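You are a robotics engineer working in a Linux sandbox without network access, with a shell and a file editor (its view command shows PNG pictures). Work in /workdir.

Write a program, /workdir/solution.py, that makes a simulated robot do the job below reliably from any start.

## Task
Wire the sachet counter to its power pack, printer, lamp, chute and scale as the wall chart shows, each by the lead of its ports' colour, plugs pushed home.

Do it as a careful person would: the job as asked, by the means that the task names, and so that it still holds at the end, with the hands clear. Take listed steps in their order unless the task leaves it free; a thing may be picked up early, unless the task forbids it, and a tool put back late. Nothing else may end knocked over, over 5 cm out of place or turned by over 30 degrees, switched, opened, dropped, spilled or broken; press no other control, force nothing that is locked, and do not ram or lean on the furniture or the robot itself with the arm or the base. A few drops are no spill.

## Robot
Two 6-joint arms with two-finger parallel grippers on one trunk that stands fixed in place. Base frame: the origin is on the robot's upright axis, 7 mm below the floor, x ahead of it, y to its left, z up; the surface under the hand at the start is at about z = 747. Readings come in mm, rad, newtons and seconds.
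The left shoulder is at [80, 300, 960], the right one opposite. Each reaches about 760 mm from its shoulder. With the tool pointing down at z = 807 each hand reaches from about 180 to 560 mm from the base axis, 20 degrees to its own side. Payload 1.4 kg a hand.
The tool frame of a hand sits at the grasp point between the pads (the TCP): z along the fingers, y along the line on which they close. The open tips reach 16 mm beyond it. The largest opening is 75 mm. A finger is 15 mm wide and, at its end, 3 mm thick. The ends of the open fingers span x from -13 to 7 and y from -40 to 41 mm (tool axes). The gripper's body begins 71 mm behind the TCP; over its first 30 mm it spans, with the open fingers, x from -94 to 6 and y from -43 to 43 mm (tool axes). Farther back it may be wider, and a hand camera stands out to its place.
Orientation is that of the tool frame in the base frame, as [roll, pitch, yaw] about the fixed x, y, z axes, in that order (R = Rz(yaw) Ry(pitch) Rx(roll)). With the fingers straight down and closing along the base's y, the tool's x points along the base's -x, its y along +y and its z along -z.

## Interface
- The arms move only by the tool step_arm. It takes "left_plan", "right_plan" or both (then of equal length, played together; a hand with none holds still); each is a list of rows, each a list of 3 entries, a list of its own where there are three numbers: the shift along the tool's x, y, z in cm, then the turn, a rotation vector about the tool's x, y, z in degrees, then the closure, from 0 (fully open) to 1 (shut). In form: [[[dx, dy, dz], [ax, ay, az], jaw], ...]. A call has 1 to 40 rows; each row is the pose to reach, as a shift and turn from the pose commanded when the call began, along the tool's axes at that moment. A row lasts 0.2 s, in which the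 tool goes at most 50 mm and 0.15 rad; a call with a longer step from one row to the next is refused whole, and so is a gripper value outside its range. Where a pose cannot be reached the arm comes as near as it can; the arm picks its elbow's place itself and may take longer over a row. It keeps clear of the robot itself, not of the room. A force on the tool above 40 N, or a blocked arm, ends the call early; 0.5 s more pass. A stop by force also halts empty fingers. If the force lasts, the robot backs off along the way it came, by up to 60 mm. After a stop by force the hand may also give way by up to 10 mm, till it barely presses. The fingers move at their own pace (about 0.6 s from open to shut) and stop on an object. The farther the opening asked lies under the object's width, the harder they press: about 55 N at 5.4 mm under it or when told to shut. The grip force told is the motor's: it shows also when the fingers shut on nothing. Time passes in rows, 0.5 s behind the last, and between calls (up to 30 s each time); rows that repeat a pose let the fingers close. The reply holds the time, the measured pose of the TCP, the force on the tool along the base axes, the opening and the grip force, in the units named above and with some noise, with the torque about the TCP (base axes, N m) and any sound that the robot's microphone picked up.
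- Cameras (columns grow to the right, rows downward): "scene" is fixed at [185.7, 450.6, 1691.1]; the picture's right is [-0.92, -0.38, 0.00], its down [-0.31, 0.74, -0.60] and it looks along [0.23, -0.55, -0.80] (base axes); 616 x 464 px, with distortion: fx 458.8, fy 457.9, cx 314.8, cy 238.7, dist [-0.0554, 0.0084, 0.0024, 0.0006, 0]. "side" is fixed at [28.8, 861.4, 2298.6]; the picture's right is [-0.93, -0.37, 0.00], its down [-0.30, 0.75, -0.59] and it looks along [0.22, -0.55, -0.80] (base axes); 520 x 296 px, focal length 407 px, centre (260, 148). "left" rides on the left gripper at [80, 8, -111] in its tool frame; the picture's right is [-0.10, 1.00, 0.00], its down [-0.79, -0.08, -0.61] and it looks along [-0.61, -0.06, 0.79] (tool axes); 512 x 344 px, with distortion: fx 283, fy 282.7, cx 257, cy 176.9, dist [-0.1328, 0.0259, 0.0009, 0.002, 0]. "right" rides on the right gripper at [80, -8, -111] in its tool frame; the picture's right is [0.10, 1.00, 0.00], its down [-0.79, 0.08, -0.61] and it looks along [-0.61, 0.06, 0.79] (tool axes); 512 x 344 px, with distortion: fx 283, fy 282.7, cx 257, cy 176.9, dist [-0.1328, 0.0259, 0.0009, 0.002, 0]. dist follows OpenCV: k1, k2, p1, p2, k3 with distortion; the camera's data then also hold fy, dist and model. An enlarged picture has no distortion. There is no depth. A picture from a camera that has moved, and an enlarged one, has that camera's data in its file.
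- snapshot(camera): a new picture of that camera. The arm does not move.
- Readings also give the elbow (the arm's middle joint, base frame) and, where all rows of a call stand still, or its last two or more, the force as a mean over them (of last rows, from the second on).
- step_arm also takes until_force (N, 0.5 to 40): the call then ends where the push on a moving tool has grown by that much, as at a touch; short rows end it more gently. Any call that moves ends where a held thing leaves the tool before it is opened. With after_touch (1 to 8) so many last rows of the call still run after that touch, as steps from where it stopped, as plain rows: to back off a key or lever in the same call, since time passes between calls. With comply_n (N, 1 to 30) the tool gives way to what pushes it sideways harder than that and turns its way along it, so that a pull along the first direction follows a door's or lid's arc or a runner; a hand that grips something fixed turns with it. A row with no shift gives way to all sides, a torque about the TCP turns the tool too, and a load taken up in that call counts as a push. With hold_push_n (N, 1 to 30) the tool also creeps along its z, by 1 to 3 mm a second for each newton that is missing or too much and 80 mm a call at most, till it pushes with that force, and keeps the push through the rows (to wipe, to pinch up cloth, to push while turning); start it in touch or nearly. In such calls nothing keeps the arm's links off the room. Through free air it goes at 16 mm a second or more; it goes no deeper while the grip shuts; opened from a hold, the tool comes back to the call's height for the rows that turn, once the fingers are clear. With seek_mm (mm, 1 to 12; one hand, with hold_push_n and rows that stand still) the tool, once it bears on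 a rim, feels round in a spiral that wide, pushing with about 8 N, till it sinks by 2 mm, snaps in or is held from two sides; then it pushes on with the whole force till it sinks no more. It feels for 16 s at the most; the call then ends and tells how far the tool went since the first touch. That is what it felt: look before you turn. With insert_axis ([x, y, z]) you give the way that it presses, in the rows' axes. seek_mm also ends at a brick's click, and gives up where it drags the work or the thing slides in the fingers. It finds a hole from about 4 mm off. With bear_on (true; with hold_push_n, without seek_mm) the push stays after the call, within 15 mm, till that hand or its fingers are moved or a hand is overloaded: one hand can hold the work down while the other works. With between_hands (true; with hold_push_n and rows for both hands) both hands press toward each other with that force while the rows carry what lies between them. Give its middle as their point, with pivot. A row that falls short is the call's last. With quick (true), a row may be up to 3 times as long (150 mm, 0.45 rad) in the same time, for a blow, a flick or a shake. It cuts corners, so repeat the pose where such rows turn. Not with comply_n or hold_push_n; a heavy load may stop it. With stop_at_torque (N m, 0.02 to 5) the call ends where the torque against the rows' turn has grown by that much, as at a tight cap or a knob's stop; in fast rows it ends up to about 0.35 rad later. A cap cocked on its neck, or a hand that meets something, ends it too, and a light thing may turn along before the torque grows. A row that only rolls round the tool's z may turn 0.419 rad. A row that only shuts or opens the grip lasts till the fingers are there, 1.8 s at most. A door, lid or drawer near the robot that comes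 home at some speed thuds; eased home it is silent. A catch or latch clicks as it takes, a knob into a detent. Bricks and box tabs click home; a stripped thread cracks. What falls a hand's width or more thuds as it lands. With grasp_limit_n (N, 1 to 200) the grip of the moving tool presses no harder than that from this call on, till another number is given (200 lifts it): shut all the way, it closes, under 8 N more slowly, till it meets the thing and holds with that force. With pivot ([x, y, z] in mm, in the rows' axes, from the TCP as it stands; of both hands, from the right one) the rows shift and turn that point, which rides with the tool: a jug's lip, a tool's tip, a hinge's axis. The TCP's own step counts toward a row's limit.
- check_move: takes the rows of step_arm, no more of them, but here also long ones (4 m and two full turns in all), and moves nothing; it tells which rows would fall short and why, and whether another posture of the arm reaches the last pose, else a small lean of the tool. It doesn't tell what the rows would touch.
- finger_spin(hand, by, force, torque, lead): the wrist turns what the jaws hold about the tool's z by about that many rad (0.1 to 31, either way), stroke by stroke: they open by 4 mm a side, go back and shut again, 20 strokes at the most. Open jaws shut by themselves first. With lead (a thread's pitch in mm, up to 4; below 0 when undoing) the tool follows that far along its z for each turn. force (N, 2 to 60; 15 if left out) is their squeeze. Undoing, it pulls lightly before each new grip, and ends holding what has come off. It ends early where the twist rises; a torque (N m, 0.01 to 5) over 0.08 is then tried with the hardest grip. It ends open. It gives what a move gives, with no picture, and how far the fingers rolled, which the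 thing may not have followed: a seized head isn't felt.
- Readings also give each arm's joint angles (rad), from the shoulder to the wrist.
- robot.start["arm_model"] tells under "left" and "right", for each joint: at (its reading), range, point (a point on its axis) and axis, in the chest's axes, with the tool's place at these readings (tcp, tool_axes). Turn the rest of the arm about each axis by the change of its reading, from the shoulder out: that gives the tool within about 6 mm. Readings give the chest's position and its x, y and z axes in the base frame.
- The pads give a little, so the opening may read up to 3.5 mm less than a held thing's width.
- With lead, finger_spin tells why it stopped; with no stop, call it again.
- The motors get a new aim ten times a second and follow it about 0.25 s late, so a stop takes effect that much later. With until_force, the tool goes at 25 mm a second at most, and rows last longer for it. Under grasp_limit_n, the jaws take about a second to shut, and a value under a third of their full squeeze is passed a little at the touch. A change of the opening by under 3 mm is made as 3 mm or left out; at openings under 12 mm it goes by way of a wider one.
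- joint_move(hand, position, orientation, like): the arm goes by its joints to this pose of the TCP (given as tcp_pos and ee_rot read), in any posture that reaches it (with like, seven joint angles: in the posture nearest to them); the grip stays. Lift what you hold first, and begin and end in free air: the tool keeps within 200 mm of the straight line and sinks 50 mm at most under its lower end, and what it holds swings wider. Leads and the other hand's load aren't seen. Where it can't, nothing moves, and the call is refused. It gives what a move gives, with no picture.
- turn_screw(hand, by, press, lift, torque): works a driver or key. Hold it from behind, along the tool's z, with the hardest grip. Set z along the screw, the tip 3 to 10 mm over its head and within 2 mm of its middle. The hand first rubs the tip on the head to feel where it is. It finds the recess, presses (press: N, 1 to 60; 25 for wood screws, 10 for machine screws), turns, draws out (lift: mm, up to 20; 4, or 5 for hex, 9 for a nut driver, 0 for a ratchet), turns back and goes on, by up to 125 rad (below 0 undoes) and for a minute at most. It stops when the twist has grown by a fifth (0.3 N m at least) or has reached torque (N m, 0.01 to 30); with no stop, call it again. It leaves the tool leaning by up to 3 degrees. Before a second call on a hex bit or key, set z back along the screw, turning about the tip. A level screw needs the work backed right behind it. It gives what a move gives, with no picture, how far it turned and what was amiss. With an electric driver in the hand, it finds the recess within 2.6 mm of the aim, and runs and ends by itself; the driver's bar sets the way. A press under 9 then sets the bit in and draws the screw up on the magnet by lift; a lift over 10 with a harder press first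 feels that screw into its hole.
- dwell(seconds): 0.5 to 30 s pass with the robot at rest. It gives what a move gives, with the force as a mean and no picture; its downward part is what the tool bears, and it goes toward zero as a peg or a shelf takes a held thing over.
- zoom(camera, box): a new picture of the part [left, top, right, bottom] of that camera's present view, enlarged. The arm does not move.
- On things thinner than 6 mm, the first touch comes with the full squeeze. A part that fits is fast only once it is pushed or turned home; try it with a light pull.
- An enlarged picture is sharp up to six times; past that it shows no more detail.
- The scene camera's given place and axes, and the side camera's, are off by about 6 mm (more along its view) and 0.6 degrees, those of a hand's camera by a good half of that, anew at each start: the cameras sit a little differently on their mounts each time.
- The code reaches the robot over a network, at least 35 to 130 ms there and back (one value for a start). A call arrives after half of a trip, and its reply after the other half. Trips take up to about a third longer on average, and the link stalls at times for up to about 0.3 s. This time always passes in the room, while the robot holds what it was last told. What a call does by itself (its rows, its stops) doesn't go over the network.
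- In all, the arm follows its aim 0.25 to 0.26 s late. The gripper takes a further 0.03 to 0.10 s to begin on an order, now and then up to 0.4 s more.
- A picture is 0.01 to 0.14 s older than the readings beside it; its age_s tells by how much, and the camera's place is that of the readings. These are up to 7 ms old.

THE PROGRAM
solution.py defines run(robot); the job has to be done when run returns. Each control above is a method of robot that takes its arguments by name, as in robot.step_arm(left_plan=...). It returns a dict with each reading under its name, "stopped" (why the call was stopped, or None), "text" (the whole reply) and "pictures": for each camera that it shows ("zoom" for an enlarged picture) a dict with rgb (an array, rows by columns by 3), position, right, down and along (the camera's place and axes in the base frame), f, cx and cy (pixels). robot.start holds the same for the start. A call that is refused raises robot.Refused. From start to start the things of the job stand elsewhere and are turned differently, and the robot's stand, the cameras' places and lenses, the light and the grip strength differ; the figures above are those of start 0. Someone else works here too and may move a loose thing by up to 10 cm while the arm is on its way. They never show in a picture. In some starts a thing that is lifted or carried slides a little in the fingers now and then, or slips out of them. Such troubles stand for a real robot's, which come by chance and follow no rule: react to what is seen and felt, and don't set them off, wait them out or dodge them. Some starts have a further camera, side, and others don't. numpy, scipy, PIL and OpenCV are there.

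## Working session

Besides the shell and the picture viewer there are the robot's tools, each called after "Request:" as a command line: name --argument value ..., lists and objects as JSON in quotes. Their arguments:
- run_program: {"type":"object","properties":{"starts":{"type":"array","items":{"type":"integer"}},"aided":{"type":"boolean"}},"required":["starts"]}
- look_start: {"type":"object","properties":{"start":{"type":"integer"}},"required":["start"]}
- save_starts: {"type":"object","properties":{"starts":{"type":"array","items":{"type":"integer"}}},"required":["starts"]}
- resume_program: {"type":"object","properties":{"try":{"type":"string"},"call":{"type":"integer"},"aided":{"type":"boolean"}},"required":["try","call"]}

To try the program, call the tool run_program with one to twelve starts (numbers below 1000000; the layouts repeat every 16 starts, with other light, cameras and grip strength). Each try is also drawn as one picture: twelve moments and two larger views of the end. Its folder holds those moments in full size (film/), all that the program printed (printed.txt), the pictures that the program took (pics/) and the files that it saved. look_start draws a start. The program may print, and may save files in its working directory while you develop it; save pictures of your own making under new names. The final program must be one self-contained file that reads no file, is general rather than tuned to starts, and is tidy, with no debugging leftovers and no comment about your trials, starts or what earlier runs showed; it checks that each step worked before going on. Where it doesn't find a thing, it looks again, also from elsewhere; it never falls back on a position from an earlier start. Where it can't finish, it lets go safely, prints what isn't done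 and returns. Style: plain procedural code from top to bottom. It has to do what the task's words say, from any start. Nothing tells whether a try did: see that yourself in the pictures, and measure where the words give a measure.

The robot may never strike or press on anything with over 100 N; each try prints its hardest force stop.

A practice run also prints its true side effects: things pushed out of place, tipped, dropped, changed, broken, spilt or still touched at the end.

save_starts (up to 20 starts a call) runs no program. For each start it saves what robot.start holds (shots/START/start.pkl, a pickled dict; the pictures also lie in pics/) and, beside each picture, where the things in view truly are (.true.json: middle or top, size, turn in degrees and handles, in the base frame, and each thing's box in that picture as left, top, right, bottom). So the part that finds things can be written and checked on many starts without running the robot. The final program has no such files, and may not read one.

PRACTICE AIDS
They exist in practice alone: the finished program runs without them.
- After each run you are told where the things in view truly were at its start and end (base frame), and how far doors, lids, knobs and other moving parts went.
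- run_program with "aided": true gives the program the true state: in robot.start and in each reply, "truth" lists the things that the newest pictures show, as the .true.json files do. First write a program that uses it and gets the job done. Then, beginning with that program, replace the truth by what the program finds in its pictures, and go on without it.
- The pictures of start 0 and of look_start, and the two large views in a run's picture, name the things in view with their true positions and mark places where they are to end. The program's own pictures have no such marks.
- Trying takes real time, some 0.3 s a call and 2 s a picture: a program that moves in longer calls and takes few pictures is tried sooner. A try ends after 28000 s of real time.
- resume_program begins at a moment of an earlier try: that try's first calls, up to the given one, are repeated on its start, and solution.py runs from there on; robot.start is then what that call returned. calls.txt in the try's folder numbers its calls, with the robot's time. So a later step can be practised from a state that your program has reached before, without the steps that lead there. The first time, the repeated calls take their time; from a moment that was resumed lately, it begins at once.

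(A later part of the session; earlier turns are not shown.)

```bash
    S["spots"], S["handy"] = grid.reshape(-1, 3), {}
    for hand in SIDE:
        able = [room_at(hand, lying(*spot) @ plugging_grip(), 29.0) > 6 for spot in S["spots"]]
        S["handy"][hand] = uniform_filter(np.reshape(able, grid.shape[:3]) * 1.0, 3, mode=["nearest", "nearest", "wrap"]).ravel() * able


def direction(headings):
    return np.c_[np.cos(np.radians(headings)), np.sin(np.radians(headings))]


def carry_cost(end, behind, places, headings):
    """What speaks against carrying a lead to these places: a taut cord, or its far end pushed out of reach."""
    far, tether = end["line"][-1], tether_of(end["colour"], behind)
    if tether:
        return np.where(np.linalg.norm(places - tether[0][:2], axis=1) > tether[1], np.inf, 0)
    slack = np.maximum(0, LEAD - behind - 60 - np.linalg.norm(places - 60 * direction(headings) - far, axis=1))
    pushed = far + slack[:, None] * direction(bearing(far - end["line"][-12:][0]))
    return 0.04 * slack + 0.5 * np.maximum(0, min(50, openness(far[None])[0]) - openness(pushed))


def detour(colour, places):
    """How much cord it takes to go from one port of a lead around these places to the other."""
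    return sum(np.linalg.norm(places[:, :2] - cord_start(port)[:2], axis=1) for port in range(10) if COLOURS[port % 5] == colour)


def far_loops(colour, clouds):
    """The points of finished leads around which this one would be too short."""
    points = np.concatenate([clouds[COLOURS[port]] for port in range(5) if {port, port + 5} <= set(S["plugged"])] + [np.zeros((0, 3))])
    return points[detour(colour, points) > LEAD, :2]


def tried_cost(colour, kind, places):
    earlier = [place for other, done, place in S["tried"] if (other, done) == (colour, kind)]
    return 14 * np.exp(-(cdist(places, np.reshape(earlier, (-1, 2))) / 35) ** 2).sum(1)


def plug_moves(end, clouds):
    """The ways to plug this end in as it lies."""
    colour, plug, port, grip = end["colour"], end["plug"], end["port"], plugging_grip()
    free, moves = free_room(colour, plug, 0, grip, clouds), []
    for rank, hand in enumerate(hands_for(port)):
        room = min(room_at(hand, above(plug @ grip, height), opening_for(colour, 0)) for height in (0, LIFT / 2, LIFT))
        if room > 5 and free > 2.5:
            cost = 2 * rank + 0.3 * max(0, 12 - room) + max(0, 7 - free) + tried_cost(colour, "plug", [plug[:2, 3]])[0]
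            cost += min(60, carry_cost(end, 0, cord_start(port)[None, :2], [0])[0])
            moves.append(dict(end, hand=hand, thing=plug, behind=0, grip=grip, target=None, cost=cost))
    return moves


def steep_grips(end, clouds):
    """The ways to take this end from above, by its plug or by its cord: for each hand and turn, the best."""
    colour, line = end["colour"], end["line"]
    things = [(0, end["plug"])] + [(STEP * k + end["hidden"], cord_at(clouds[colour], line[k], bearing(line[k - 2] - line[k + 2])))
                                   for k in range(9, len(line) - 14, 3)]
    for behind, thing in things:
        if thing is None or openness(thing[None, :2, 3])[0] < (-25 if to_edge(thing[:2, 3]) > 12 else np.inf):
            continue
        opening, best = opening_for(colour, behind), {}
        around = dict(clouds, own=on_table(line[np.abs(STEP * np.arange(len(line)) + end["hidden"] - behind) > 60]))
        for flip, (pitch, roll) in itertools.product((0, 180), TILTS):
            along = -10 * np.sin(np.radians(pitch)) * (-1 if flip else 1)
            grip = grip_pose(pitch, along, roll, flip, CORD if behind else RADIUS, opening)
            free = free_room(colour, thing, behind, grip, around)
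            for hand in SIDE if free > 2.5 else []:
                room = min(room_at(hand, above(thing @ grip, height), opening) for height in (0, LIFT))
                cost = 0.1 * abs(pitch) + (0.5 if behind else 0.2) * abs(roll) + 0.5 * max(0, 16 - room) + max(0, 7 - free)
                cost += tried_cost(colour, "take", [thing[:2, 3]])[0] + (6 + 0.04 * behind if behind else 0)
                if room > 4 and cost < best.get((hand, flip), {"cost": np.inf})["cost"]:
                    best[hand, flip] = dict(end, hand=hand, thing=thing, behind=behind, grip=grip, cost=cost)
        if best:
            yield list(best.values())


def spot_costs(end, clouds):
    """How badly each spot suits this end's plug."""
    colour, places, ahead = end["colour"], S["spots"][:, :2], direction(S["spots"][:, 2])
    others = cKDTree(np.concatenate([clouds[other][:, :2] for other in clouds if other != colour]))
    clear = np.min([others.query(places + along * ahead)[0] + bonus for along, bonus in ((-40, 10), (-15, 0), (5, 0), (25, 5))], axis=0)
    cost = 30 * (1 - np.max([S["handy"][hand] for hand in hands_for(end["port"])], axis=0))
    cost += np.maximum(0, 36 - clear) + np.maximum(0, 40 - openness(places)) + np.maximum(0, places[:, 0] + 70)
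    cost += 40 * (detour(colour, places) > detour(colour, far_loops(colour, clouds)).min(initial=np.inf) - 30)
    return cost + tried_cost(colour, "lay", places) + 0.02 * np.linalg.norm(places - cord_start(end["port"])[:2], axis=1)


def shift_moves(end, clouds, limit):
    """The ways to lay this end down elsewhere that cost less than limit."""
    headings, line, suits, moves = S["spots"][:, 2], end["line"], spot_costs(end, clouds), []
    for grips in steep_grips(end, clouds):
        behind, thing = grips[0]["behind"], grips[0]["thing"]
        places = S["spots"][:, :2] - behind * direction(headings)
        cost = 12 + suits + carry_cost(end, behind, places, headings) + 0.02 * np.linalg.norm(places - thing[:2, 3], axis=1)
        cost += 0.12 * np.maximum(0, np.abs(wrap(headings - bearing(places - line[-1]))) - 50) + np.maximum(0, 20 - openness(places))
        to_plug = line[0] - places
        trailing = np.abs(wrap(headings - bearing(to_plug))) + np.maximum(0, behind - end["hidden"] + 30 - np.linalg.norm(to_plug, axis=1))
        cost += max(0, behind - 35) * trailing / 250
        for move in grips:
            for spot in np.argsort(cost)[:300]:
                if move["cost"] + cost[spot] >= limit:
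                    break
                target = lying(*places[spot], headings[spot], CORD if behind else RADIUS)
                if (all(room_at(move["hand"], above(target @ move["grip"], height), 29.0) > 12 for height in (0, LIFT))
                        and free_room(end["colour"], target, behind, move["grip"], clouds) > 0):
                    limit = move["cost"] + cost[spot]
                    moves.append(dict(move, target=target, cost=limit))
    return moves


def next_move(ends, clouds):
    """The best move. Leads near the devices come first, as the others will hang over them."""
    best = {"cost": np.inf}
    seated = [apply(seat(port), solid) for port in S["plugged"] for solid in plug_solids(COLOURS[port % 5])[:2]]
    clouds = dict(clouds, seated=np.concatenate(seated + [np.zeros((0, 3))]))
    for end in ends:
        begun = tether_of(end["colour"]) or any(colour == end["colour"] for colour, _, _ in S["tried"][-1:])
        end["turn"] = (0 if begun else 5 - 0.25 * end["line"][:, 0].mean()) + 8 * (end["port"] < 5)
    for end in sorted(ends, key=lambda end: end["turn"]):
        caught = cdist(end["line"], far_loops(end["colour"], clouds)).min(initial=np.inf) < 5
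        moves = plug_moves(end, clouds) if end["plug"] is not None and not caught else []
        limit = min([best["cost"] - end["turn"]] + [move["cost"] for move in moves])
        if limit > 12:
            moves += shift_moves(end, clouds, limit)
        dev_print("  end", end["colour"], end["port"], end["line"][0].round(), end["plug"] is not None, round(end["hidden"]), "caught" * bool(caught), round(end["turn"]), [(m["hand"][0], m["behind"], m["target"] is None, round(m["cost"])) for m in moves[-2:]])  # DEV
        best = min([best] + [dict(move, cost=move["cost"] + end["turn"]) for move in moves], key=lambda move: move["cost"])
    return best if "hand" in best else None


# ---------------------------------------------------------------- the job

def do_next_move():
    """Looks the table over and makes the move that helps most."""
    views = survey(max(SIDE, key=lambda hand: np.abs(S["aim"][hand] - park_joints(hand)).max()))
    if "spots" not in S:
        find_edge(views)
        plan_spots()
    layers, clouds = make_map(views)
    for port in list(S["plugged"]):
        if cdist(clouds[COLOURS[port % 5]][:, :2], [cord_start(port)[:2]]).min(initial=np.inf) > 35 and not check_port(port):
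            return
    ends = [end for colour in COLOURS for end in loose_ends(colour, layers, clouds)]
    move = next_move(ends, clouds)
    dev_move(views, clouds, ends, move)  # DEV
    if move is None:
        raise Trouble("no lead can be taken as it lies")
    make_way_for(move["hand"])
    if move["target"] is None:
        S["tried"].append((move["colour"], "plug", move["thing"][:2, 3]))
        plug_in(move)
    else:
        S["tried"] += [(move["colour"], "take", move["thing"][:2, 3]),
                       (move["colour"], "lay", apply(move["target"], [move["behind"], 0, 0])[:2])]
        shift_lead(move)


def attempt(step, *arguments):
    """Runs a step. If it fails, says why and brings the hands back to a safe state."""
    try:
        return step(*arguments)
    except (Trouble, S["robot"].Refused) as trouble:
        print("Setback:", trouble)
        dev_print("TROUBLE", trouble)  # DEV
        for hand in SIDE:
            let_go(hand)
    return None


def run(robot):
    get_ready(robot)
    home = []
    for _ in range(40):
        if len(S["plugged"]) < 10:
            attempt(do_next_move)
        else:
            home = [port for port in sorted(range(10), key=lambda port: port_place(port)[1]) if attempt(check_port, port)]
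            if len(S["plugged"]) == 10:
                break
    for hand in SIDE:
        S["opening"][hand] = OPEN
        attempt(park, hand)
    print("home", home, "plugged", S["plugged"])
EOF
python3 - <<'EOF'
p='/workdir/src/d_see.py'; s=open(p).read()
s=s.replace('''def ring(x,''','''def cord_start(port):
    """Where the cord leaves a plug that is home in this port."""
    return port_place(port) - [2 * BODY + BOOT, 0, 0]


def ring(x,''')
a=s.index('def fit_plug(')
s=s[:a]+'''def fit_plug(view, colour, guess, spread):
    """Fits the plug's edges to a view, and tells how well they match.

    spread is how far off the guess may be: roll, pitch and yaw in degrees, then x, y and z,
    all along the plug's own axes.
    """
    spread = np.r_[np.radians(spread[:3]), spread[3:]]
    field, random = edge_field(view["image"]), np.random.default_rng(0)
    trials, plug = 1.3 * random.normal(size=(3000, 6)), guess
    for blur in (0.9, 0.7, 0.5, 0.4, 0.3, 0.2, 0.2, 0.12, 0.12):
        turns = Rotation.from_rotvec(trials[:, :3] * spread[:3]).as_matrix()
        eye = apply(inv(plug), view["camera"][:3, 3])
        edges = plug_edges(colour, eye)[:, None] @ turns.transpose(0, 2, 1) + (trials[:, 3:] * spread[3:])[:, None]
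        starts, ends = project(view, inv(guess) @ view["camera"], edges)
        sigma = blur * view["f"] / np.linalg.norm(eye)
        found = sample(cv2.GaussianBlur(field, (0, 0), sigma), (starts + ends) / 2) * np.hypot(1, sigma / 1.5)
        u, v = np.moveaxis(ends - starts, -1, 0)
        length = np.hypot(u, v) + 1e-6
        match = (((v * v - u * u) * found[..., 0] - 2 * u * v * found[..., 1]) / length).sum(1) / length.sum(1)
        order = np.argsort((trials ** 2).sum(1) / 2 - 30 * match)
        best = trials[order[:40]]
        plug = guess @ nudge(np.eye(4), best[0] * spread)
        trials = np.r_[best, np.repeat(best, 25, 0) + random.normal(size=(1000, 40)) @ (best - best.mean(0)) / 10]
    dev_fit([view], colour, guess, plug, match[order[0]])  # DEV
    return plug, match[order[0]]


'''
open(p,'w').write(s)
p='/workdir/src/a_base.py'; s=open(p).read()
s=s.replace('''TIPS = np.array([2.0, 0.0, 14.0])
''','''TIPS = np.array([2.0, 0.0, 14.0])
KNUCKLE = np.array([-92.0, 0.0, -71.0])  # the part of the hand that comes nearest to the counter
LIFT = 62.0
TILTS = [(0, 0), (15, 0), (-15, 0), (30, 0), (0, 12), (0, -12), (0, 22), (0, -22), (20, 22), (20, -22)]  # pitch, roll
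''')
open(p,'w').write(s)
open('/workdir/src/dev.py','a').write('''def dev_move(views, clouds, ends, move):
    marks = [] if move is None else [move["thing"]] + ([move["target"]] if move["target"] is not None else [])
    if move: dev_print("MOVE", move["hand"], move["colour"], move["port"], "behind", move["behind"], [np.r_[m[:2, 3], heading_of(m)].round() for m in marks], "grip", np.round(move["grip"][:3, 2], 1), round(move["cost"]))
    DEV["map"] = np.hstack(dev_map_image(views, clouds, [e["plug"] for e in ends if e["plug"] is not None], [e["line"] for e in ends], marks))
    dev_save("map", DEV["map"])
''')
EOF
cat > t21.py <<'EOF'
from t20 import *
ims=[]
for folder in sys.argv[1:]:
    for k,sv in enumerate(surveys(folder)):
        views=[load(s) for s in sv]; t=time.time(); QUIET[0]=True; S["tried"]=[]
        if k==0: find_edge(views); plan_spots(); keep={k:S[k] for k in ("edge","spots","handy")}
        S.update(keep); t1=time.time()
        L,C=make_map(views)
        ends=[e for c in COLOURS for e in loose_ends(c,L,C)]; t2=time.time(); QUIET[0]=k>0
        move=next_move(ends,C); QUIET[0]=False; print(folder,k,round(t1-t,1),round(t2-t1,1),round(time.time()-t2,1))
        dev_move(views,C,ends,move)
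        if k==0: ims.append(DEV["map"])
cv2.imwrite('v/m.png',cv2.resize(np.vstack(ims)[:,:,::-1],None,fx=0.8,fy=0.8,interpolation=cv2.INTER_AREA))
EOF
export OMP_NUM_THREADS=1 OPENBLAS_NUM_THREADS=1; python3 t21.py 014_start0 014_start5 014_start3 014_start6 014_start10 014_start11 2>&1 | cut -c1-150
```

```text
  end red 8 [ -24. -306.] True 0  17 [('r', 45.0, False, 41), ('r', 45.0, False, 39)]
  end red 3 [-42. 123.] True 0  25 [('l', 0, False, 27)]
  end white 6 [-125.  274.] True 0  31 []
  end white 1 [-110. -147.] True 0  39 [('l', 0, True, 31)]
  end blue 9 [-120. -300.] True 0  44 [('r', 0, True, 0)]
  end black 5 [-146.  249.] True 0  50 []
  end blue 4 [-144.  110.] True 0  52 [('r', 0, True, 8)]
  end black 0 [-218. -160.] True 0  58 []
  end yellow 7 [-224. -301.] True 0  59 []
  end yellow 2 [-215.  124.] True 0  67 [('r', 0, True, 2)]
014_start0 0 2.2 2.6 1.1
MOVE right blue 9 behind 0 [array([-120., -300.,  -60.])] grip [ 0.7  0.  -0.7] 44
014_start0 1 0.0 2.5 0.0
MOVE right blue 9 behind 0 [array([-102., -341.,  -40.])] grip [ 0.7  0.  -0.7] 0
014_start0 2 0.0 2.6 0.1
MOVE right blue 9 behind 0 [array([-102., -341.,  -40.])] grip [ 0.7  0.  -0.7] 0
  end red 8 [ -50. -132.] True 0  26 [('l', 135.0, False, 63), ('r', 135.0, False, 61)]
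  end white 6 [-91. 185.] True 0  29 [('r', 0, False, 17), ('l', 0, False, 17)]
  end red 3 [-17. 251.] True 0  34 []
  end blue 9 [-185. -260.] True 0  35 []
  end white 1 [-100. -247.] True 0  37 []
  end blue 4 [-138.  132.] True 0  43 [('r', 0, True, 61)]
  end yellow 7 [-237. -304.] True 0  61 []
  end black 5 [-192.  237.] True 0  62 []
  end yellow 2 [-228.  125.] True 0  69 []
  end black 0 [-247. -194.] True 0  70 [('l', 0, True, 36)]
014_start5 0 2.2 2.5 0.4
MOVE left white 6 behind 0 [array([-90., 187.,  85.]), array([-110.,  240.,   60.])] grip [ 0.  -0.2 -1. ] 47
014_start5 1 0.0 2.6 0.0
MOVE right blue 9 behind 0 [array([-223., -410., -110.])] grip [ 0.7  0.  -0.7] 0
014_start5 2 0.0 2.6 0.1
MOVE right blue 9 behind 0 [array([-223., -411., -110.])] grip [ 0.7  0.  -0.7] 0
  end red 8 [ -20. -175.] True 0  17 [('r', 45.0, False, 50), ('r', 45.0, False, 47)]
  end red 3 [-47. 251.] True 0  25 [('l', 0, False, 26), ('l', 0, False, 24)]
  end white 6 [-94. 134.] True 0  27 []
  end white 1 [-123. -288.] True 0  35 []
  end black 5 [-109.  291.] True 0  41 [('l', 0, True, 0)]
  end blue 9 [-191. -279.] True 0  49 []
  end black 0 [-119. -127.] True 0  49 [('l', 0, True, 7), ('r', 0, True, 9)]
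  end blue 4 [-176.  146.] True 0  57 [('r', 0, True, 11)]
  end yellow 7 [-218. -284.] True 0  62 []
  end yellow 2 [-263.  138.] True 0  70 [('r', 0, True, 2)]
014_start3 0 2.1 2.6 0.8
MOVE left black 5 behind 0 [array([-109.,  291.,   75.])] grip [ 0.7  0.  -0.7] 41
014_start3 1 0.0 2.4 0.0
MOVE right blue 9 behind 0 [array([-204., -427.,  -85.])] grip [ 0.7  0.  -0.7] 0
014_start3 2 0.0 2.3 0.2
MOVE right blue 9 behind 0 [array([-204., -427.,  -85.])] grip [ 0.7  0.  -0.7] 0
  end black 5 [-68. 254.] True 0  26 [('l', 0, True, 0)]
  end red 8 [ -64. -308.] True 0  26 []
  end black 0 [ -32. -149.] True 0  34 []
  end red 3 [-150.  104.] True 0  34 []
  end white 6 [-137.  164.] True 0  46 []
  end blue 9 [-190. -267.] True 0  49 [('r', 0, True, 0)]
  end white 1 [-100. -210.] True 0  54 [('l', 0, True, 10), ('r', 0, True, 12)]
  end blue 4 [-167.  161.] True 0  57 []
  end yellow 7 [-221. -212.] True 0  70 [('r', 0, True, 0)]
  end yellow 2 [-219.  188.] True 0  78 [('r', 0, True, 7)]
014_start6 0 2.1 2.5 0.0
MOVE left black 5 behind 0 [array([-66., 256.,  45.])] grip [ 0.7  0.  -0.7] 26
  end white 6 [-34. 132.] True 0  17 [('l', 0, False, 23)]
  end white 1 [ -31. -298.] True 0  25 []
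  end red 8 [ -93. -155.] True 0  25 []
  end red 3 [-114.  266.] True 0  33 []
  end blue 9 [-144. -328.] True 0  42 []
  end blue 4 [-150.  104.] True 0  50 [('r', 0, True, 15)]
  end black 5 [-212.  153.] True 0  62 [('l', 0, True, 0)]
  end yellow 7 [-225. -304.] True 0  64 [('l', 0, True, 7)]
  end black 0 [-165. -251.] True 0  70 [('l', 0, True, 28)]
  end yellow 2 [-250.  120.] True 0  72 [('r', 0, True, 3)]
014_start10 0 2.1 2.4 0.5
MOVE left white 6 behind 0 [array([-35., 134., 100.]), array([-150.,  190.,   60.])] grip [ 0.  -0.4 -0.9] 39
  end red 8 [ -40. -315.] True 0  13 [('r', 0, False, 20)]
  end red 3 [-24. 118.] True 0  21 []
  end white 6 [-86. 202.] True 0  29 []
  end white 1 [-119. -204.] True 0  37 []
  end black 5 [-157.  269.] True 0  42 [('l', 0, True, 0)]
  end blue 9 [-164. -243.] True 0  43 []
  end black 0 [-184. -136.] True 0  50 []
  end blue 4 [-116.  187.] True 0  51 []
  end yellow 7 [-227. -275.] True 0  68 [('r', 0, True, 0)]
  end yellow 2 [-272.  151.] True 0  76 []
014_start11 0 2.1 2.4 0.3
MOVE right red 8 behind 0 [array([ -40., -315.,  -95.]), array([-110., -310.,  -60.])] grip [ 0.   0.4 -0.9] 33
014_start11 1 0.0 2.5 0.3
MOVE right red 8 behind 0 [array([ -41., -315.,  -95.]), array([-110., -310.,  -60.])] grip [ 0.   0.4 -0.9] 33
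```

```bash
cd /workdir && wc -l src/*.py && cat src/a_base.py
```

```text
   326 src/a_base.py
   347 src/b_cal.py
   139 src/c_plan.py
   246 src/d_see.py
    70 src/dev.py
    52 src/e1.py
    48 src/e2.py
    33 src/e3.py
    20 src/e4.py
    88 src/e5.py
    34 src/e6.py
     8 src/e7.py
    69 src/e8.py
    67 src/e9.py
   255 src/e_grip.py
   230 src/f_plan.py
    33 src/kin0.py
    87 src/mot0.py
    90 src/vis0.py
  2242 total
"""Wires the sachet counter to its five devices, each by the lead of its ports' colour.

Lengths are in mm. Most poses are given in the bench frame: its origin is the counter's middle
port, x points into the devices, y to the left and z up. The joint readings are some degrees
off, so both arms are first calibrated against the port plates, and every grasp and every
insertion is then guided by the hand's own camera.
"""
import itertools

import cv2
import numpy as np
from scipy.ndimage import uniform_filter
from scipy.optimize import least_squares
from scipy.sparse.csgraph import connected_components, dijkstra
from scipy.spatial import cKDTree
from scipy.spatial.distance import cdist
from scipy.spatial.transform import Rotation
from scipy.special import ndtr

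# The robot.
SIDE = {"left": 1.0, "right": -1.0}
UPPER_ARM, FOREARM, WRIST_LINK, FOREARM_BEND = 264.0, 252.24, 74.0, 0.24017
WRIST = np.array([-44.0, 0.0, -166.3])
JOINT_MIN = np.array([-2.583, -1.535, 0.45, -1.535, 0.035, -2.059])
JOINT_MAX = np.array([3.019, 2.059, 3.054, 1.535, 3.106, 2.059])
FRICTION = np.array([0.0045, 0.013, 0.011, 0.012, 0.009, 0.008])  # lag of each joint, rad
STIFFNESS = np.array([80.0, 80.0, 80.0, 10.0, 10.0, 10.0]) * 1000  # of each joint, N mm / rad
GIVE = np.array([0.15, 0.07, 0.07, 0.02, 0.02, 0.02])  # the share of that bending which the readings miss
STRAIN = 0.44  # a joint that stays farther from its aim counts as blocked, rad
OPEN = 75.0
FINGER_TIP = (6.0, 1.85, 15.6)  # x, y beyond the pad, z
FINGER = [(16, -5, 3), (-3, -26, 8), (-30, -58, 20), (-50, -94, 28), (-65, -94, 28)]  # z, x, thickness
TRUNK_FRONT, TRUNK_MIDDLE, TRUNK_HALF = 156.0, 821.0, 37.0  # the shelf that carries the arms
WIDE = (40, 0, 472, 290)

# The devices.
COLOURS = ["black", "white", "yellow", "red", "blue"]  # the chart's order, left to right on the counter
PORT_PITCH = 50.0
PLATE = 14.35  # half the side of a port's plate
HOLE = {"black": (3.7, 3.7, 3.7), "white": (7.0, 3.15, 0.3), "yellow": (2.6, 2.6, 2.6),
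        "red": (2.6, 2.6, 2.6), "blue": (6.8, 5.0, 0.3)}  # half width, half height, corner radius
HUE = {"yellow": 47, "red": 2, "blue": 222}
TABLE = -40.0
WEIGHTS = (-40.0, 42.0)  # the check weights stand beyond this x, and this far left of the power pack's port
MAP_CORNER = np.array([-310.0, -540.0])

# The plugs, in a frame at the middle of the body with x towards the pin.
BODY, BOOT, RADIUS, CORNER, BOOT_RADII = 14.0, 10.0, 6.5, 2.0, (2.8, 4.1)
PIN_SECTION = {"black": (2.75, 2.75, 2.75), "white": (6.1, 2.25, 0.3), "yellow": (1.75, 1.75, 1.75),
               "red": (1.75, 1.75, 1.75), "blue": (5.9, 4.1, 0.3)}
PIN = {"black": 10.0, "white": 9.0, "yellow": 14.0, "red": 14.0, "blue": 13.0}
WIDTH = {"black": 13.0, "white": 17.0, "yellow": 13.0, "red": 13.0, "blue": 17.0}
CONTRAST = {"black": (0.75, 1.3), "white": (0.2, 0.6), "yellow": (0.7, 1.8), "red": (0.7, 1.6), "blue": (0.5, 1.2)}
CORD = 2.0  # radius
LEAD = 425.0  # from plug to plug
HANG = {"black": 80.0, "white": 80.0, "yellow": 170.0, "red": 170.0, "blue": 170.0}  # the length over which a plugged cord comes down to the table
STEP = 5.0
LEAN = 42.0  # the hand's pitch for plugging in: less, and it meets the counter; more, the table
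TIPS = np.array([2.0, 0.0, 14.0])
KNUCKLE = np.array([-92.0, 0.0, -71.0])  # the part of the hand that comes nearest to the counter
LIFT = 62.0
TILTS = [(0, 0), (15, 0), (-15, 0), (30, 0), (0, 12), (0, -12), (0, 22), (0, -22), (20, 22), (20, -22)]  # pitch, roll

# The calibration vector: the bench's yaw and place, each port's y and, for each hand, six
# joint offsets, the turn of its camera and the play of its first joint.
PORT_Y = 4
HAND_AT = {"left": 14, "right": 24}
PRIOR = np.r_[0.5, [200.0] * 3, [0.01] * 5, [4.0] * 5, ([0.04] * 6 + [0.004] * 3 + [0.002]) * 2]

S = {}  # what is known about this run


class Trouble(Exception):
    """A step did not work."""


# ---------------------------------------------------------------- geometry

def turn(axis, angle):
    c, s = np.cos(angle), np.sin(angle)
    return np.array({"x": [[1, 0, 0], [0, c, -s], [0, s, c]],
                     "y": [[c, 0, s], [0, 1, 0], [-s, 0, c]],
                     "z": [[c, -s, 0], [s, c, 0], [0, 0, 1]]}[axis])


def pose(rotation, place):
    T = np.eye(4)
    T[:3, :3], T[:3, 3] = rotation, place
    return T


def inv(T):
    return pose(T[:3, :3].T, -T[:3, :3].T @ T[:3, 3])


def apply(T, points):
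    return np.asarray(points) @ T[:3, :3].T + T[:3, 3]


def nudge(T, step):
    """T turned about its own origin by step[:3] and shifted by step[3:]."""
    return pose(cv2.Rodrigues(np.array(step[:3], float))[0] @ T[:3, :3], T[:3, 3] + step[3:])


def gap(T, start):
    """The nudge that takes start to T."""
    return np.r_[Rotation.from_matrix(T[:3, :3] @ start[:3, :3].T).as_rotvec(), T[:3, 3] - start[:3, 3]]


def shifted(T, x=0.0, y=0.0, z=0.0):
    return pose(T[:3, :3], T[:3, 3] + [x, y, z])


def tool(heading, pitch, place):
    """A tool pose; pitch is the forward lean of the fingers from straight down. Degrees."""
    return pose(turn("z", np.radians(heading)) @ turn("y", np.pi - np.radians(pitch)), place)


def wrap(degrees):
    return (degrees + 180) % 360 - 180


def bearing(vectors):
    return np.degrees(np.arctan2(vectors[..., 1], vectors[..., 0]))


def box_distance(y, z, half_y, half_z, radius):
    u, v = np.abs(y) - half_y + radius, np.abs(z) - half_z + radius
    return np.hypot(np.maximum(u, 0), np.maximum(v, 0)) + np.minimum(np.maximum(u, v), 0) - radius


# ---------------------------------------------------------------- the arms

def forward(hand, q):
    s = SIDE[hand]
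    swing = turn("z", -s * q[0])
    angles = np.array([q[1], q[1] + q[2] - FOREARM_BEND, q[1] + q[2] + q[3]])
    links = np.array([UPPER_ARM, FOREARM, WRIST_LINK])
    wrist = swing @ [20 + links @ np.sin(angles), 0, links @ np.cos(angles)]
    R = swing @ turn("y", angles[2]) @ turn("x", -s * (q[4] - np.pi / 2)) @ turn("z", -s * q[5])
    return pose(R, wrist + [60, 300 * s, 960] - R @ WRIST)


def inverse(hand, T):
    """The joint angles for a base-frame pose; beyond the reach, the elbow comes out straight."""
    s = SIDE[hand]
    wrist = apply(T, WRIST) - [60, 300 * s, 960]
    swing = np.arctan2(wrist[1], wrist[0])
    R = turn("z", -swing) @ T[:3, :3]
    lean = np.arctan2(R[0, 2], R[2, 2]) % (2 * np.pi)
    x = np.hypot(wrist[0], wrist[1]) - 20 - WRIST_LINK * np.sin(lean)
    z = wrist[2] - WRIST_LINK * np.cos(lean)
    bend = np.arccos(np.clip((x * x + z * z - UPPER_ARM ** 2 - FOREARM ** 2) / (2 * UPPER_ARM * FOREARM), -1, 1))
    upper = np.arctan2(x, z) - np.arctan2(FOREARM * np.sin(bend), UPPER_ARM + FOREARM * np.cos(bend))
    return np.array([-s * swing, upper, bend + FOREARM_BEND, lean - upper - bend - FOREARM_BEND,
                     np.pi / 2 + s * np.arcsin(R[1, 2]), -s * np.arctan2(R[1, 0], R[1, 1])])


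def joint_room(q):
    return min((q - JOINT_MIN).min(), (JOINT_MAX - q).min())


def read_pose(hand):
    reply = S["reply"]
    return pose(Rotation.from_euler("xyz", reply[hand + "_ee_rot"]).as_matrix(), reply[hand + "_tcp_pos"])


def read_joints(hand):
    return inverse(hand, read_pose(hand))


def bench_in_base(cal):
    return pose(turn("z", cal[0]), cal[1:4])


def sag(q):
    """How far the arm's own weight bends it beyond the readings."""
    upper, fore, lean = q[1], q[1] + q[2] - FOREARM_BEND, q[1] + q[2] + q[3]
    wrist = np.sin(lean) * (1 + np.sin(q[4])) / 2 - 0.2 * np.cos(lean)
    elbow = 0.3 * wrist + np.sin(fore)
    return np.array([0, 0.0055 * (elbow + 1.5 * np.sin(upper)), 0.0055 * elbow, 0.008 * wrist, 0, 0])


def true_pose(hand, q, cal=None, slack=0.0):
    """Where the tool is in the bench frame when the joints read q."""
    cal = S["cal"] if cal is None else cal
    own = cal[HAND_AT[hand]:]
    q = q + own[:6] + sag(q)
    q[0] -= own[9] * slack
    return inv(bench_in_base(cal)) @ forward(hand, q)


def joints_for(hand, T):
    """The readings at which the tool is at the bench-frame pose T."""
    q = inverse(hand, bench_in_base(S["cal"]) @ T) - S["cal"][HAND_AT[hand]:][:6]
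    return q - sag(q)


def slopes(hand, q, point):
    """How the tool turns, and how a point of it moves, with each joint."""
    offset = pose(np.eye(3), point)
    T = true_pose(hand, q) @ offset
    return np.array([gap(true_pose(hand, q + 1e-5 * step) @ offset, T) / 1e-5 for step in np.eye(6)]).T


def here(hand):
    q = read_joints(hand)
    lag = S["aim"][hand] - q
    return true_pose(hand, q - GIVE * (lag - np.clip(lag, -FRICTION, FRICTION)), slack=S["slack"][hand])


def camera_mount(hand, cal=None):
    """The camera in the tool frame."""
    own = (S["cal"] if cal is None else cal)[HAND_AT[hand]:]
    R, tip = cv2.Rodrigues(own[6:9].copy())[0], np.array([FINGER_TIP[0], 0, FINGER_TIP[2]])
    return pose(R, tip - R @ tip) @ S["mount"][hand]


def take_reply(reply):
    before = {hand: read_joints(hand)[0] for hand in SIDE}
    S["reply"] = reply
    for hand in SIDE:
        moved = read_joints(hand)[0] - before[hand]
        S["slack"][hand] = np.clip(S["slack"][hand] + moved / 0.003, -1, 1)
    dev_reply(reply)  # DEV


def rows_for(hand, path):
    start = inv(forward(hand, S["aim"][hand]))
    steps = [gap(start @ forward(hand, q), np.eye(4)) for q in path]
    return [[list(x[3:] / 10), list(np.degrees(x[:3])), 1 - S["opening"][hand] / OPEN] for x in steps]


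def play(hand, path):
    """Sends the arm through a list of joint aims; tells whether it went through them all."""
    for first in range(0, len(path), 20):
        part = path[first:first + 20]
        reply = S["robot"].step_arm(**{hand + "_plan": rows_for(hand, part)})
        S["aim"][hand] = part[-1]
        take_reply(reply)
        if S["reply"]["stopped"] or "out of reach" in S["reply"]["text"]:
            S["aim"][hand] = read_joints(hand)
            S["stopped"].add(hand)
            return False
    return True


def go(hand, path):
    if min(joint_room(q) for q in path) < -0.01 or not play(hand, path):
        raise Trouble("the %s arm did not get through" % hand)


def between(hand, q0, q1, mm=25.0, rad=0.11):
    """Rows from q0 to q1, straight in the joints."""
    count = 1
    while True:
        path = [q0 + (q1 - q0) * k / count for k in range(count + 1)]
        poses = [forward(hand, q) for q in path]
        steps = np.array([gap(b, a) for a, b in zip(poses, poses[1:])])
        excess = max(np.linalg.norm(steps[:, 3:], axis=1).max() / mm, np.linalg.norm(steps[:, :3], axis=1).max() / rad)
        if excess <= 1:
            return path[1:]
        count = int(count * excess) + 1


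def straight(hand, start, goal, mm=25.0, rad=0.11):
    """Rows along a straight line between two bench-frame poses."""
    step = gap(goal, start)
    count = int(max(np.linalg.norm(step[3:]) / mm, np.linalg.norm(step[:3]) / rad)) + 1
    return [joints_for(hand, nudge(start, step * k / count)) for k in range(1, count + 1)]


def glide(hand, goal, mm=25.0):
    go(hand, straight(hand, true_pose(hand, S["aim"][hand]), goal, mm))


def steer(hand, goal, point):
    """One move of a point of the tool to a nearby pose.

    A joint sticks until its aim is well ahead and then jumps, so each one either stays or makes
    at least that jump. How far the joints trail their aims is learnt on the way.
    """
    q, offset, weight = read_joints(hand), pose(np.eye(3), point), np.array([45, 45, 45, 1, 1, 1])
    J, miss = weight[:, None] * slopes(hand, q, point), weight * gap(goal @ offset, here(hand) @ offset)
    scatter = (0.25 * FRICTION * np.linalg.norm(J, axis=0)) ** 2
    options = []
    for moving in list(itertools.product((0, 1), repeat=6))[1:]:
        step = np.linalg.lstsq(J * moving, miss, rcond=None)[0]
        options.append(np.sign(step) * np.maximum(np.abs(step), 0.7 * FRICTION) * moving)
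    step = min(options, key=lambda step: np.sum((J @ step - miss) ** 2) + scatter @ (step != 0))
    sides, trail = ((step > 0).astype(int), np.arange(6)), S["trail"][hand]
    aim = q + step + np.sign(step) * trail[sides]
    go(hand, between(hand, S["aim"][hand], aim, 15.0))
    lag = np.clip((aim - read_joints(hand)) * np.sign(step), 0.3 * FRICTION, 2.2 * FRICTION)
    dev_print("    steer", (step * 1000).round(), ((read_joints(hand) - q) * 1000).round(), gap(here(hand) @ offset, goal @ offset) * [57, 57, 57, 1, 1, 1])  # DEV
    return sides, (lag - trail[sides]) * (step != 0)


def settle(hand, goal, point, within, tries=5):
    """Brings a point of the tool to its place in a nearby pose, in free air."""
    for _ in range(tries):
        if np.linalg.norm((apply(goal, point) - apply(here(hand), point)) / within) < 1:
            break
        sides, surprise = steer(hand, goal, point)
        S["trail"][hand][sides] += 0.3 * surprise


def pressing(hand, T, point, force):
    """The joint aims that hold the pose T while a point of the tool presses with a force, in N."""
    q = joints_for(hand, T)
    return q + (1 + GIVE) * (slopes(hand, q, point)[3:].T @ force) / STIFFNESS


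def press(hand, T, point, force, rows=2):
    q = joints_for(hand, T)
    strain = pressing(hand, T, point, force) - q
    aim = q + strain * STRAIN / max(STRAIN, np.abs(strain).max())
    go(hand, between(hand, S["aim"][hand], aim, 18.0) + [aim] * rows)


def set_fingers(hand, opening):
    S["opening"][hand] = opening
    play(hand, [S["aim"][hand]] * 2)
    return S["reply"][hand + "_width"]
```

```bash
cd /workdir && cat src/e_grip.py
```

```text
# ---------------------------------------------------------------- taking and laying down

def grip_pose(pitch, along, roll=0, flip=0, radius=RADIUS, opening=0.0):
    """The tool in the frame of a thing that lies on the table, with the open fingers touching the table."""
    lean, tilt = np.radians(pitch), np.radians(roll)
    height = 6.5 * abs(np.sin(lean)) + 16 * np.cos(lean) - radius / np.cos(tilt) + (opening / 2 + 3) * abs(np.tan(tilt))
    return pose(turn("x", tilt), [along, 0, 0]) @ tool(flip, pitch, [0, 0, height])


def plugging_grip():
    return grip_pose(LEAN, -12.5)


def opening_for(colour, behind):
    """How far the fingers open to take a lead this far behind its plug."""
    return 15.0 if behind else WIDTH[colour] + 12


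def above(T, height=LIFT):
    """A pose over T; a hand that leans aside draws back along that lean."""
    aside = T[:3, 1] * T[2, 1]
    return shifted(T, -height * aside[0], -height * aside[1], height)


def tether_of(colour, behind=0.0):
    """Where a lead is already plugged in, and how far from there the hand may carry it."""
    ports = [port for port in S["plugged"] if COLOURS[port % 5] == colour]
    return (cord_start(ports[0]), LEAD - behind - 65) if ports else None


def apart_from(plug, colour, points):
    """The points that do not belong to this plug."""
    x, y, _ = apply(inv(plug), points).T
    return points[box_distance(x - PIN[colour] / 2, y, BODY + PIN[colour] / 2, WIDTH[colour] / 2, 1) > 2]


def free_room(colour, thing, behind, grip, clouds):
    """How far the other leads stay from a grasp."""
    others = [apart_from(thing, colour, clouds[other]) if other in ("black", "white") and not behind else clouds[other]
              for other in clouds if other != colour]
    return distance_to(thing @ grip, opening_for(colour, behind), np.concatenate(others))


def sight_plug(hand, colour, guess, spread, reach):
    """Takes a close picture of a plug; gives its pose and the line of sight."""
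    view = look_at(hand, guess[:3, 3], reach)
    plug, match = fit_plug(view, colour, guess, spread)
    if match < 0.8:
        plug, match = max((plug, match), fit_plug(view, colour, guess, 2 * np.array(spread)), key=lambda fit: fit[1])
    if match < 0.6:
        raise Trouble("the %s plug is not where it was expected" % colour)
    ray = plug[:3, 3] - view["camera"][:3, 3]
    return plug, ray / np.linalg.norm(ray)


def find_again(move):
    """Looks from close by for the plug or piece of cord that is to be taken."""
    hand, colour, thing = move["hand"], move["colour"], move["thing"]
    layers, clouds = make_map([look_at(hand, thing[:3, 3], 70)])
    found = [cord_at(clouds[colour], thing[:2, 3], heading_of(thing))] if move["behind"] else find_plugs(layers, colour)
    for now in found:
        if now is not None and np.linalg.norm(gap(now, thing) * [40, 40, 40, 1, 1, 1]) < 22:
            dev_print("  again", gap(now, thing)[2:5] * [57, 1, 1], free_room(colour, now, move["behind"], move["grip"], clouds))  # DEV
            if free_room(colour, now, move["behind"], move["grip"], clouds) < 0:
                raise Trouble("another lead is in the way of the %s one" % colour)
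            return now
    raise Trouble("the %s lead has moved" % colour)


def check_held(hand, colour, behind=0.0):
    least, most = (0.9, 2 * CORD + 1) if behind else (WIDTH[colour] - 3.5, WIDTH[colour] + 1)
    if not least < S["reply"][hand + "_width"] < most:
        raise Trouble("the fingers do not hold the %s lead" % colour)


def pick_up(move, thing):
    """Lowers the fingers to the table around a thing, shuts and lifts them. Gives the thing in the tool frame."""
    hand, goal = move["hand"], thing @ move["grip"]
    if room_at(hand, goal, S["opening"][hand]) < 0:
        raise Trouble("no room to take the %s lead" % move["colour"])
    settle(hand, above(goal, 16), TIPS, [1.8, 1.8, 4])
    steer(hand, shifted(goal, z=2), TIPS)
    settle(hand, shifted(goal, z=1), TIPS, [2, 2, 4], 2)
    press(hand, goal, TIPS, [0, 0, -5 if move["behind"] else -3.5])
    dev_print("  down", gap(here(hand), goal) * [57, 57, 57, 1, 1, 1])  # DEV
    set_fingers(hand, 0.0)
    along = apply(move["grip"] @ inv(here(hand)), thing[:3, 3])[0]
    dev_print("  shut", S["reply"][hand + "_width"], along)  # DEV
    check_held(hand, move["colour"], move["behind"])
    glide(hand, above(goal), 14)
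    check_held(hand, move["colour"], move["behind"])
    return inv(move["grip"]) @ pose(np.eye(3), [along, 0, 0])


def shift_lead(move):
    """Takes a plug, or the cord behind it, from above and lays it where it is easier to get at."""
    hand, opening = move["hand"], opening_for(move["colour"], move["behind"])
    S["opening"][hand] = opening
    travel(hand, above(move["thing"] @ move["grip"]))
    pick_up(move, find_again(move))
    goal = move["target"] @ move["grip"]
    travel(hand, above(goal), tether_of(move["colour"], move["behind"]))
    glide(hand, above(goal, 14), 14)
    settle(hand, goal, TIPS, [8, 8, 3], 2)
    dev_print("  laid", gap(here(hand), goal) * [57, 57, 57, 1, 1, 1], S["reply"][hand + "_width"])  # DEV
    set_fingers(hand, opening)
    glide(hand, above(goal), 20)


# ---------------------------------------------------------------- plugging in

def sight_port(hand, port, plug):
    """Where this hand finds the port's seat, judged by the plates around it. plug hides a part of them."""
    view = look_at(hand, port_place(port), 70)
    solids = [apply(seat(other), solid) for other in S["plugged"] for solid in plug_solids(COLOURS[other % 5])[:2]]
    solids += [apply(plug, solid) for solid in plug_solids(COLOURS[port % 5])]
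    view["free"] *= 1 - cover(view, view["camera"], solids, 1.5)
    arm = np.eye(6)
    arm[3:, :3] = np.cross(np.eye(3), port_place(port) - view["camera"][:3, 3]).T
    prior, camera = arm.T @ np.diag(np.array([0.008, 0.008, 0.008, 3, 2, 2]) ** -2.0) @ arm, view["camera"]
    for blur in (3, 2, 2, 1, 1, 0, 0):
        plates = {other: match_plate(view, camera, port_place(other), COLOURS[other % 5], blur) for other in range(10)}
        plates = {other: plate for other, plate in plates.items()
                  if plate and plate["quality"] > (0.25 if blur else 0.6) and (other % 5 or blur < 3)}
        share = {other: 1.0 if other == port else 0.2 for other in plates}
        H = prior + sum(share[other] * plate["H"] for other, plate in plates.items())
        b = sum(share[other] * plate["b"] for other, plate in plates.items()) - prior @ gap(camera, view["camera"])
        camera = nudge(camera, np.linalg.solve(H, b))
    dev_print("  port", port, gap(view["camera"] @ inv(camera) @ seat(port), seat(port))[3:], {k: round(p["quality"], 2) for k, p in plates.items()})  # DEV
    return view["camera"] @ inv(camera) @ seat(port)


def push_home(hand, home, tip, pin, shove):
    """Pushes a plug that touches its port, harder and harder, till it snaps in. Tells whether it did."""
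    depths, snapped = [], False
    for force in (5, 9, 13, 17, 21, 25, 25):
        short = apply(home, tip)[0] - apply(here(hand), tip)[0]
        depths.append(pin - short)
        if snapped or (force > 13 and depths[-1] < 2.5):
            break
        press(hand, shifted(home, x=min(5 - short, 2)), tip, [force, 0, 0], 4)
        snapped = "snap" in S["reply"]["text"]
        dev_print("  push", force, apply(here(hand), tip) - apply(home, tip) + [pin, 0, 0], turn("z", -S["cal"][0]) @ S["reply"][hand + "_wrist_force"], gap(here(hand), home)[:3] * 57)  # DEV
        if S["reply"][hand + "_width"] < 2 * RADIUS - 3.5 or apply(here(hand), tip)[0] > apply(home, tip)[0] + 8:
            break
    if shove and not snapped and depths[-1] > 3:
        hard = pressing(hand, home, tip, [33, 0, 0])
        go(hand, between(hand, S["aim"][hand], hard, 45, 0.14) + between(hand, hard, S["aim"][hand], 45, 0.14))
        snapped = "snap" in S["reply"]["text"]
    press(hand, shifted(home, *(apply(here(hand), tip) - apply(home, tip))), tip, [1, 0, 0], 1)
    return snapped


def leave_port(hand, port):
    S["plugged"] = sorted({*S["plugged"], port})
    set_fingers(hand, opening_for(COLOURS[port % 5], 0))
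    glide(hand, shifted(here(hand), x=-25, z=45), 14)


def plug_in(move):
    """Takes a plug from behind and pushes it into its port."""
    hand, colour, port, grip = move["hand"], move["colour"], move["port"], move["grip"]
    S["opening"][hand] = opening_for(colour, 0)
    travel(hand, best_pose(hand, [above(move["thing"] @ grip_pose(pitch, -13), 50 + pitch) for pitch in (15, 25, 35, LEAN)]))
    first, steep = sight_plug(hand, colour, find_again(move), [0.1, 2, 4, 2.5, 1.5, 0.1], 30)
    travel(hand, above(first @ grip, 26))
    plug, flat = sight_plug(hand, colour, first, [3, 3, 1.5, 0.1, 2, 3.5], 26)
    along = np.linalg.lstsq(np.c_[flat, steep], first[:3, 3] - plug[:3, 3], rcond=None)[0][0]
    held = pick_up(move, pose(turn("z", np.radians(heading_of(plug))), plug[:3, 3] + flat * np.clip(along, -7, 7)))
    travel(hand, shifted(seat(port) @ grip, x=-55, z=24), tether_of(colour))
    glide(hand, shifted(seat(port) @ inv(held), x=-34, z=-2), 10)
    for attempt in range(6):
        check_held(hand, colour)
        plug, _ = sight_plug(hand, colour, here(hand) @ held, [1.5, 3, 0.8, 1, 0.5, 1.5], 19)
        held = inv(here(hand)) @ plug
        dev_print("  held", gap(grip @ held, np.eye(4)) * [57, 57, 57, 1, 1, 1], S["reply"][hand + "_width"])  # DEV
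        home, tip = sight_port(hand, port, plug) @ inv(held), apply(held, [BODY + PIN[colour], 0, 0])
        if apply(home, KNUCKLE)[0] > 0 or np.abs(gap(grip @ held, np.eye(4))[:3]).max() > 0.2:
            raise Trouble("the %s plug sits askew in the fingers" % colour)
        settle(hand, shifted(home, x=-PIN[colour] - 3), tip, [2, 0.9, 0.9])
        steer(hand, shifted(home, x=-PIN[colour] + 2), tip)
        dev_print("  touch", apply(here(hand), tip) - apply(home, tip) + [PIN[colour], 0, 0])  # DEV
        check_held(hand, colour)
        if push_home(hand, home, tip, PIN[colour], attempt > 0):
            return leave_port(hand, port)
        glide(hand, shifted(home, x=-PIN[colour] - 20), 7)
        dev_print("  back", apply(here(hand), tip) - apply(home, tip) + [PIN[colour], 0, 0])  # DEV
        if apply(here(hand), tip)[0] > apply(home, tip)[0] - PIN[colour] + 3:
            push_home(hand, home, tip, PIN[colour], True)
            return leave_port(hand, port)
    raise Trouble("the %s plug does not go in" % colour)


def hands_for(port):
    """The hands that can plug into this port, the nearer one first."""
    home = seat(port) @ plugging_grip()
    able = [hand for hand in SIDE if joint_room(joints_for(hand, home)) > 0.15 and room_at(hand, shifted(home, x=-30), 17.0) > 5]
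    return sorted(able, key=lambda hand: abs(joints_for(hand, home)[0]))


def sight_seated(hand, port):
    """Looks at a port from above. Gives its seat and how far the plug stands out of it, or None without a plug."""
    y = port_place(port)[1]
    S["opening"][hand] = opening_for(COLOURS[port % 5], 0)
    travel(hand, best_pose(hand, [tool(0, pitch, [x, y, 70]) for pitch, x in ((0, -108), (12, -95), (25, -80), (LEAN, -60))]))
    home = sight_port(hand, port, seat(port))
    view = look_at(hand, home[:3, 3], 32)
    fits = [fit_plug(view, COLOURS[port % 5], shifted(home, x=-out), [0.5, 1, 1, 1.2, 0.4, 0.3]) for out in (0, 3, 6, 9)]
    plug, match = max(fits, key=lambda fit: fit[1])
    dev_print("seated", port, home[0, 3] - plug[0, 3], [round(fit[1], 2) for fit in fits])  # DEV
    return home, home[0, 3] - plug[0, 3] if match > 0.6 else None


def push_again(hand, port, home, out):
    """Grips a plug that stands out of its port and pushes it home."""
    colour, grip = COLOURS[port % 5], plugging_grip()
    travel(hand, shifted(home @ grip, x=-out - 20, z=35))
    settle(hand, shifted(home @ grip, x=-out - 4, z=16), TIPS, [2, 1.5, 3])
    settle(hand, shifted(home @ grip, x=-out), TIPS, [2, 1.2, 1.5])
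    set_fingers(hand, 0.0)
    check_held(hand, colour)
    push_home(hand, home @ grip, apply(inv(grip), [BODY + PIN[colour], 0, 0]), PIN[colour], True)
    leave_port(hand, port)


def check_port(port):
    """Makes sure that a plug is home, and forgets it if it has come out. Tells whether it is home."""
    hand = hands_for(port)[0]
    make_way_for(hand)
    home, out = sight_seated(hand, port)
    if out is not None and out > 1.8:
        push_again(hand, port, home, out)
        home, out = sight_seated(hand, port)
    if out is None:
        S["plugged"].remove(port)
    return out is not None and out <= 1.8


def let_go(hand):
    """After a mishap: puts down what the hand holds, opens it and draws it back."""
    if np.abs(S["aim"][hand] - park_joints(hand)).max() < 0.05:
        return
    now, width = here(hand), S["reply"][hand + "_width"]
    x, _, z = apply(now, TIPS)
    stops = [now]
    if S["opening"][hand] == 0 and width > 0.9 and z > TABLE + 15 and x < -2 * BODY - 2:
        stops += [shifted(now, x=min(0, -75 - x)), shifted(now, x=min(0, -75 - x), z=TABLE + 4 - z)]
    stops = [now] + [T for T in stops if room_at(hand, T, width) > 0]
    for T in stops:
        play(hand, between(hand, S["aim"][hand], joints_for(hand, T), 15.0))
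    set_fingers(hand, max(S["opening"][hand], width + 12))
    rise = best_pose(hand, [shifted(above(stops[-1], np.clip(40 - lowest(hand, stops[-1]), 10, 75)), x=x) for x in (0, -25, 25)])
    play(hand, between(hand, S["aim"][hand], joints_for(hand, rise), 15.0))
```

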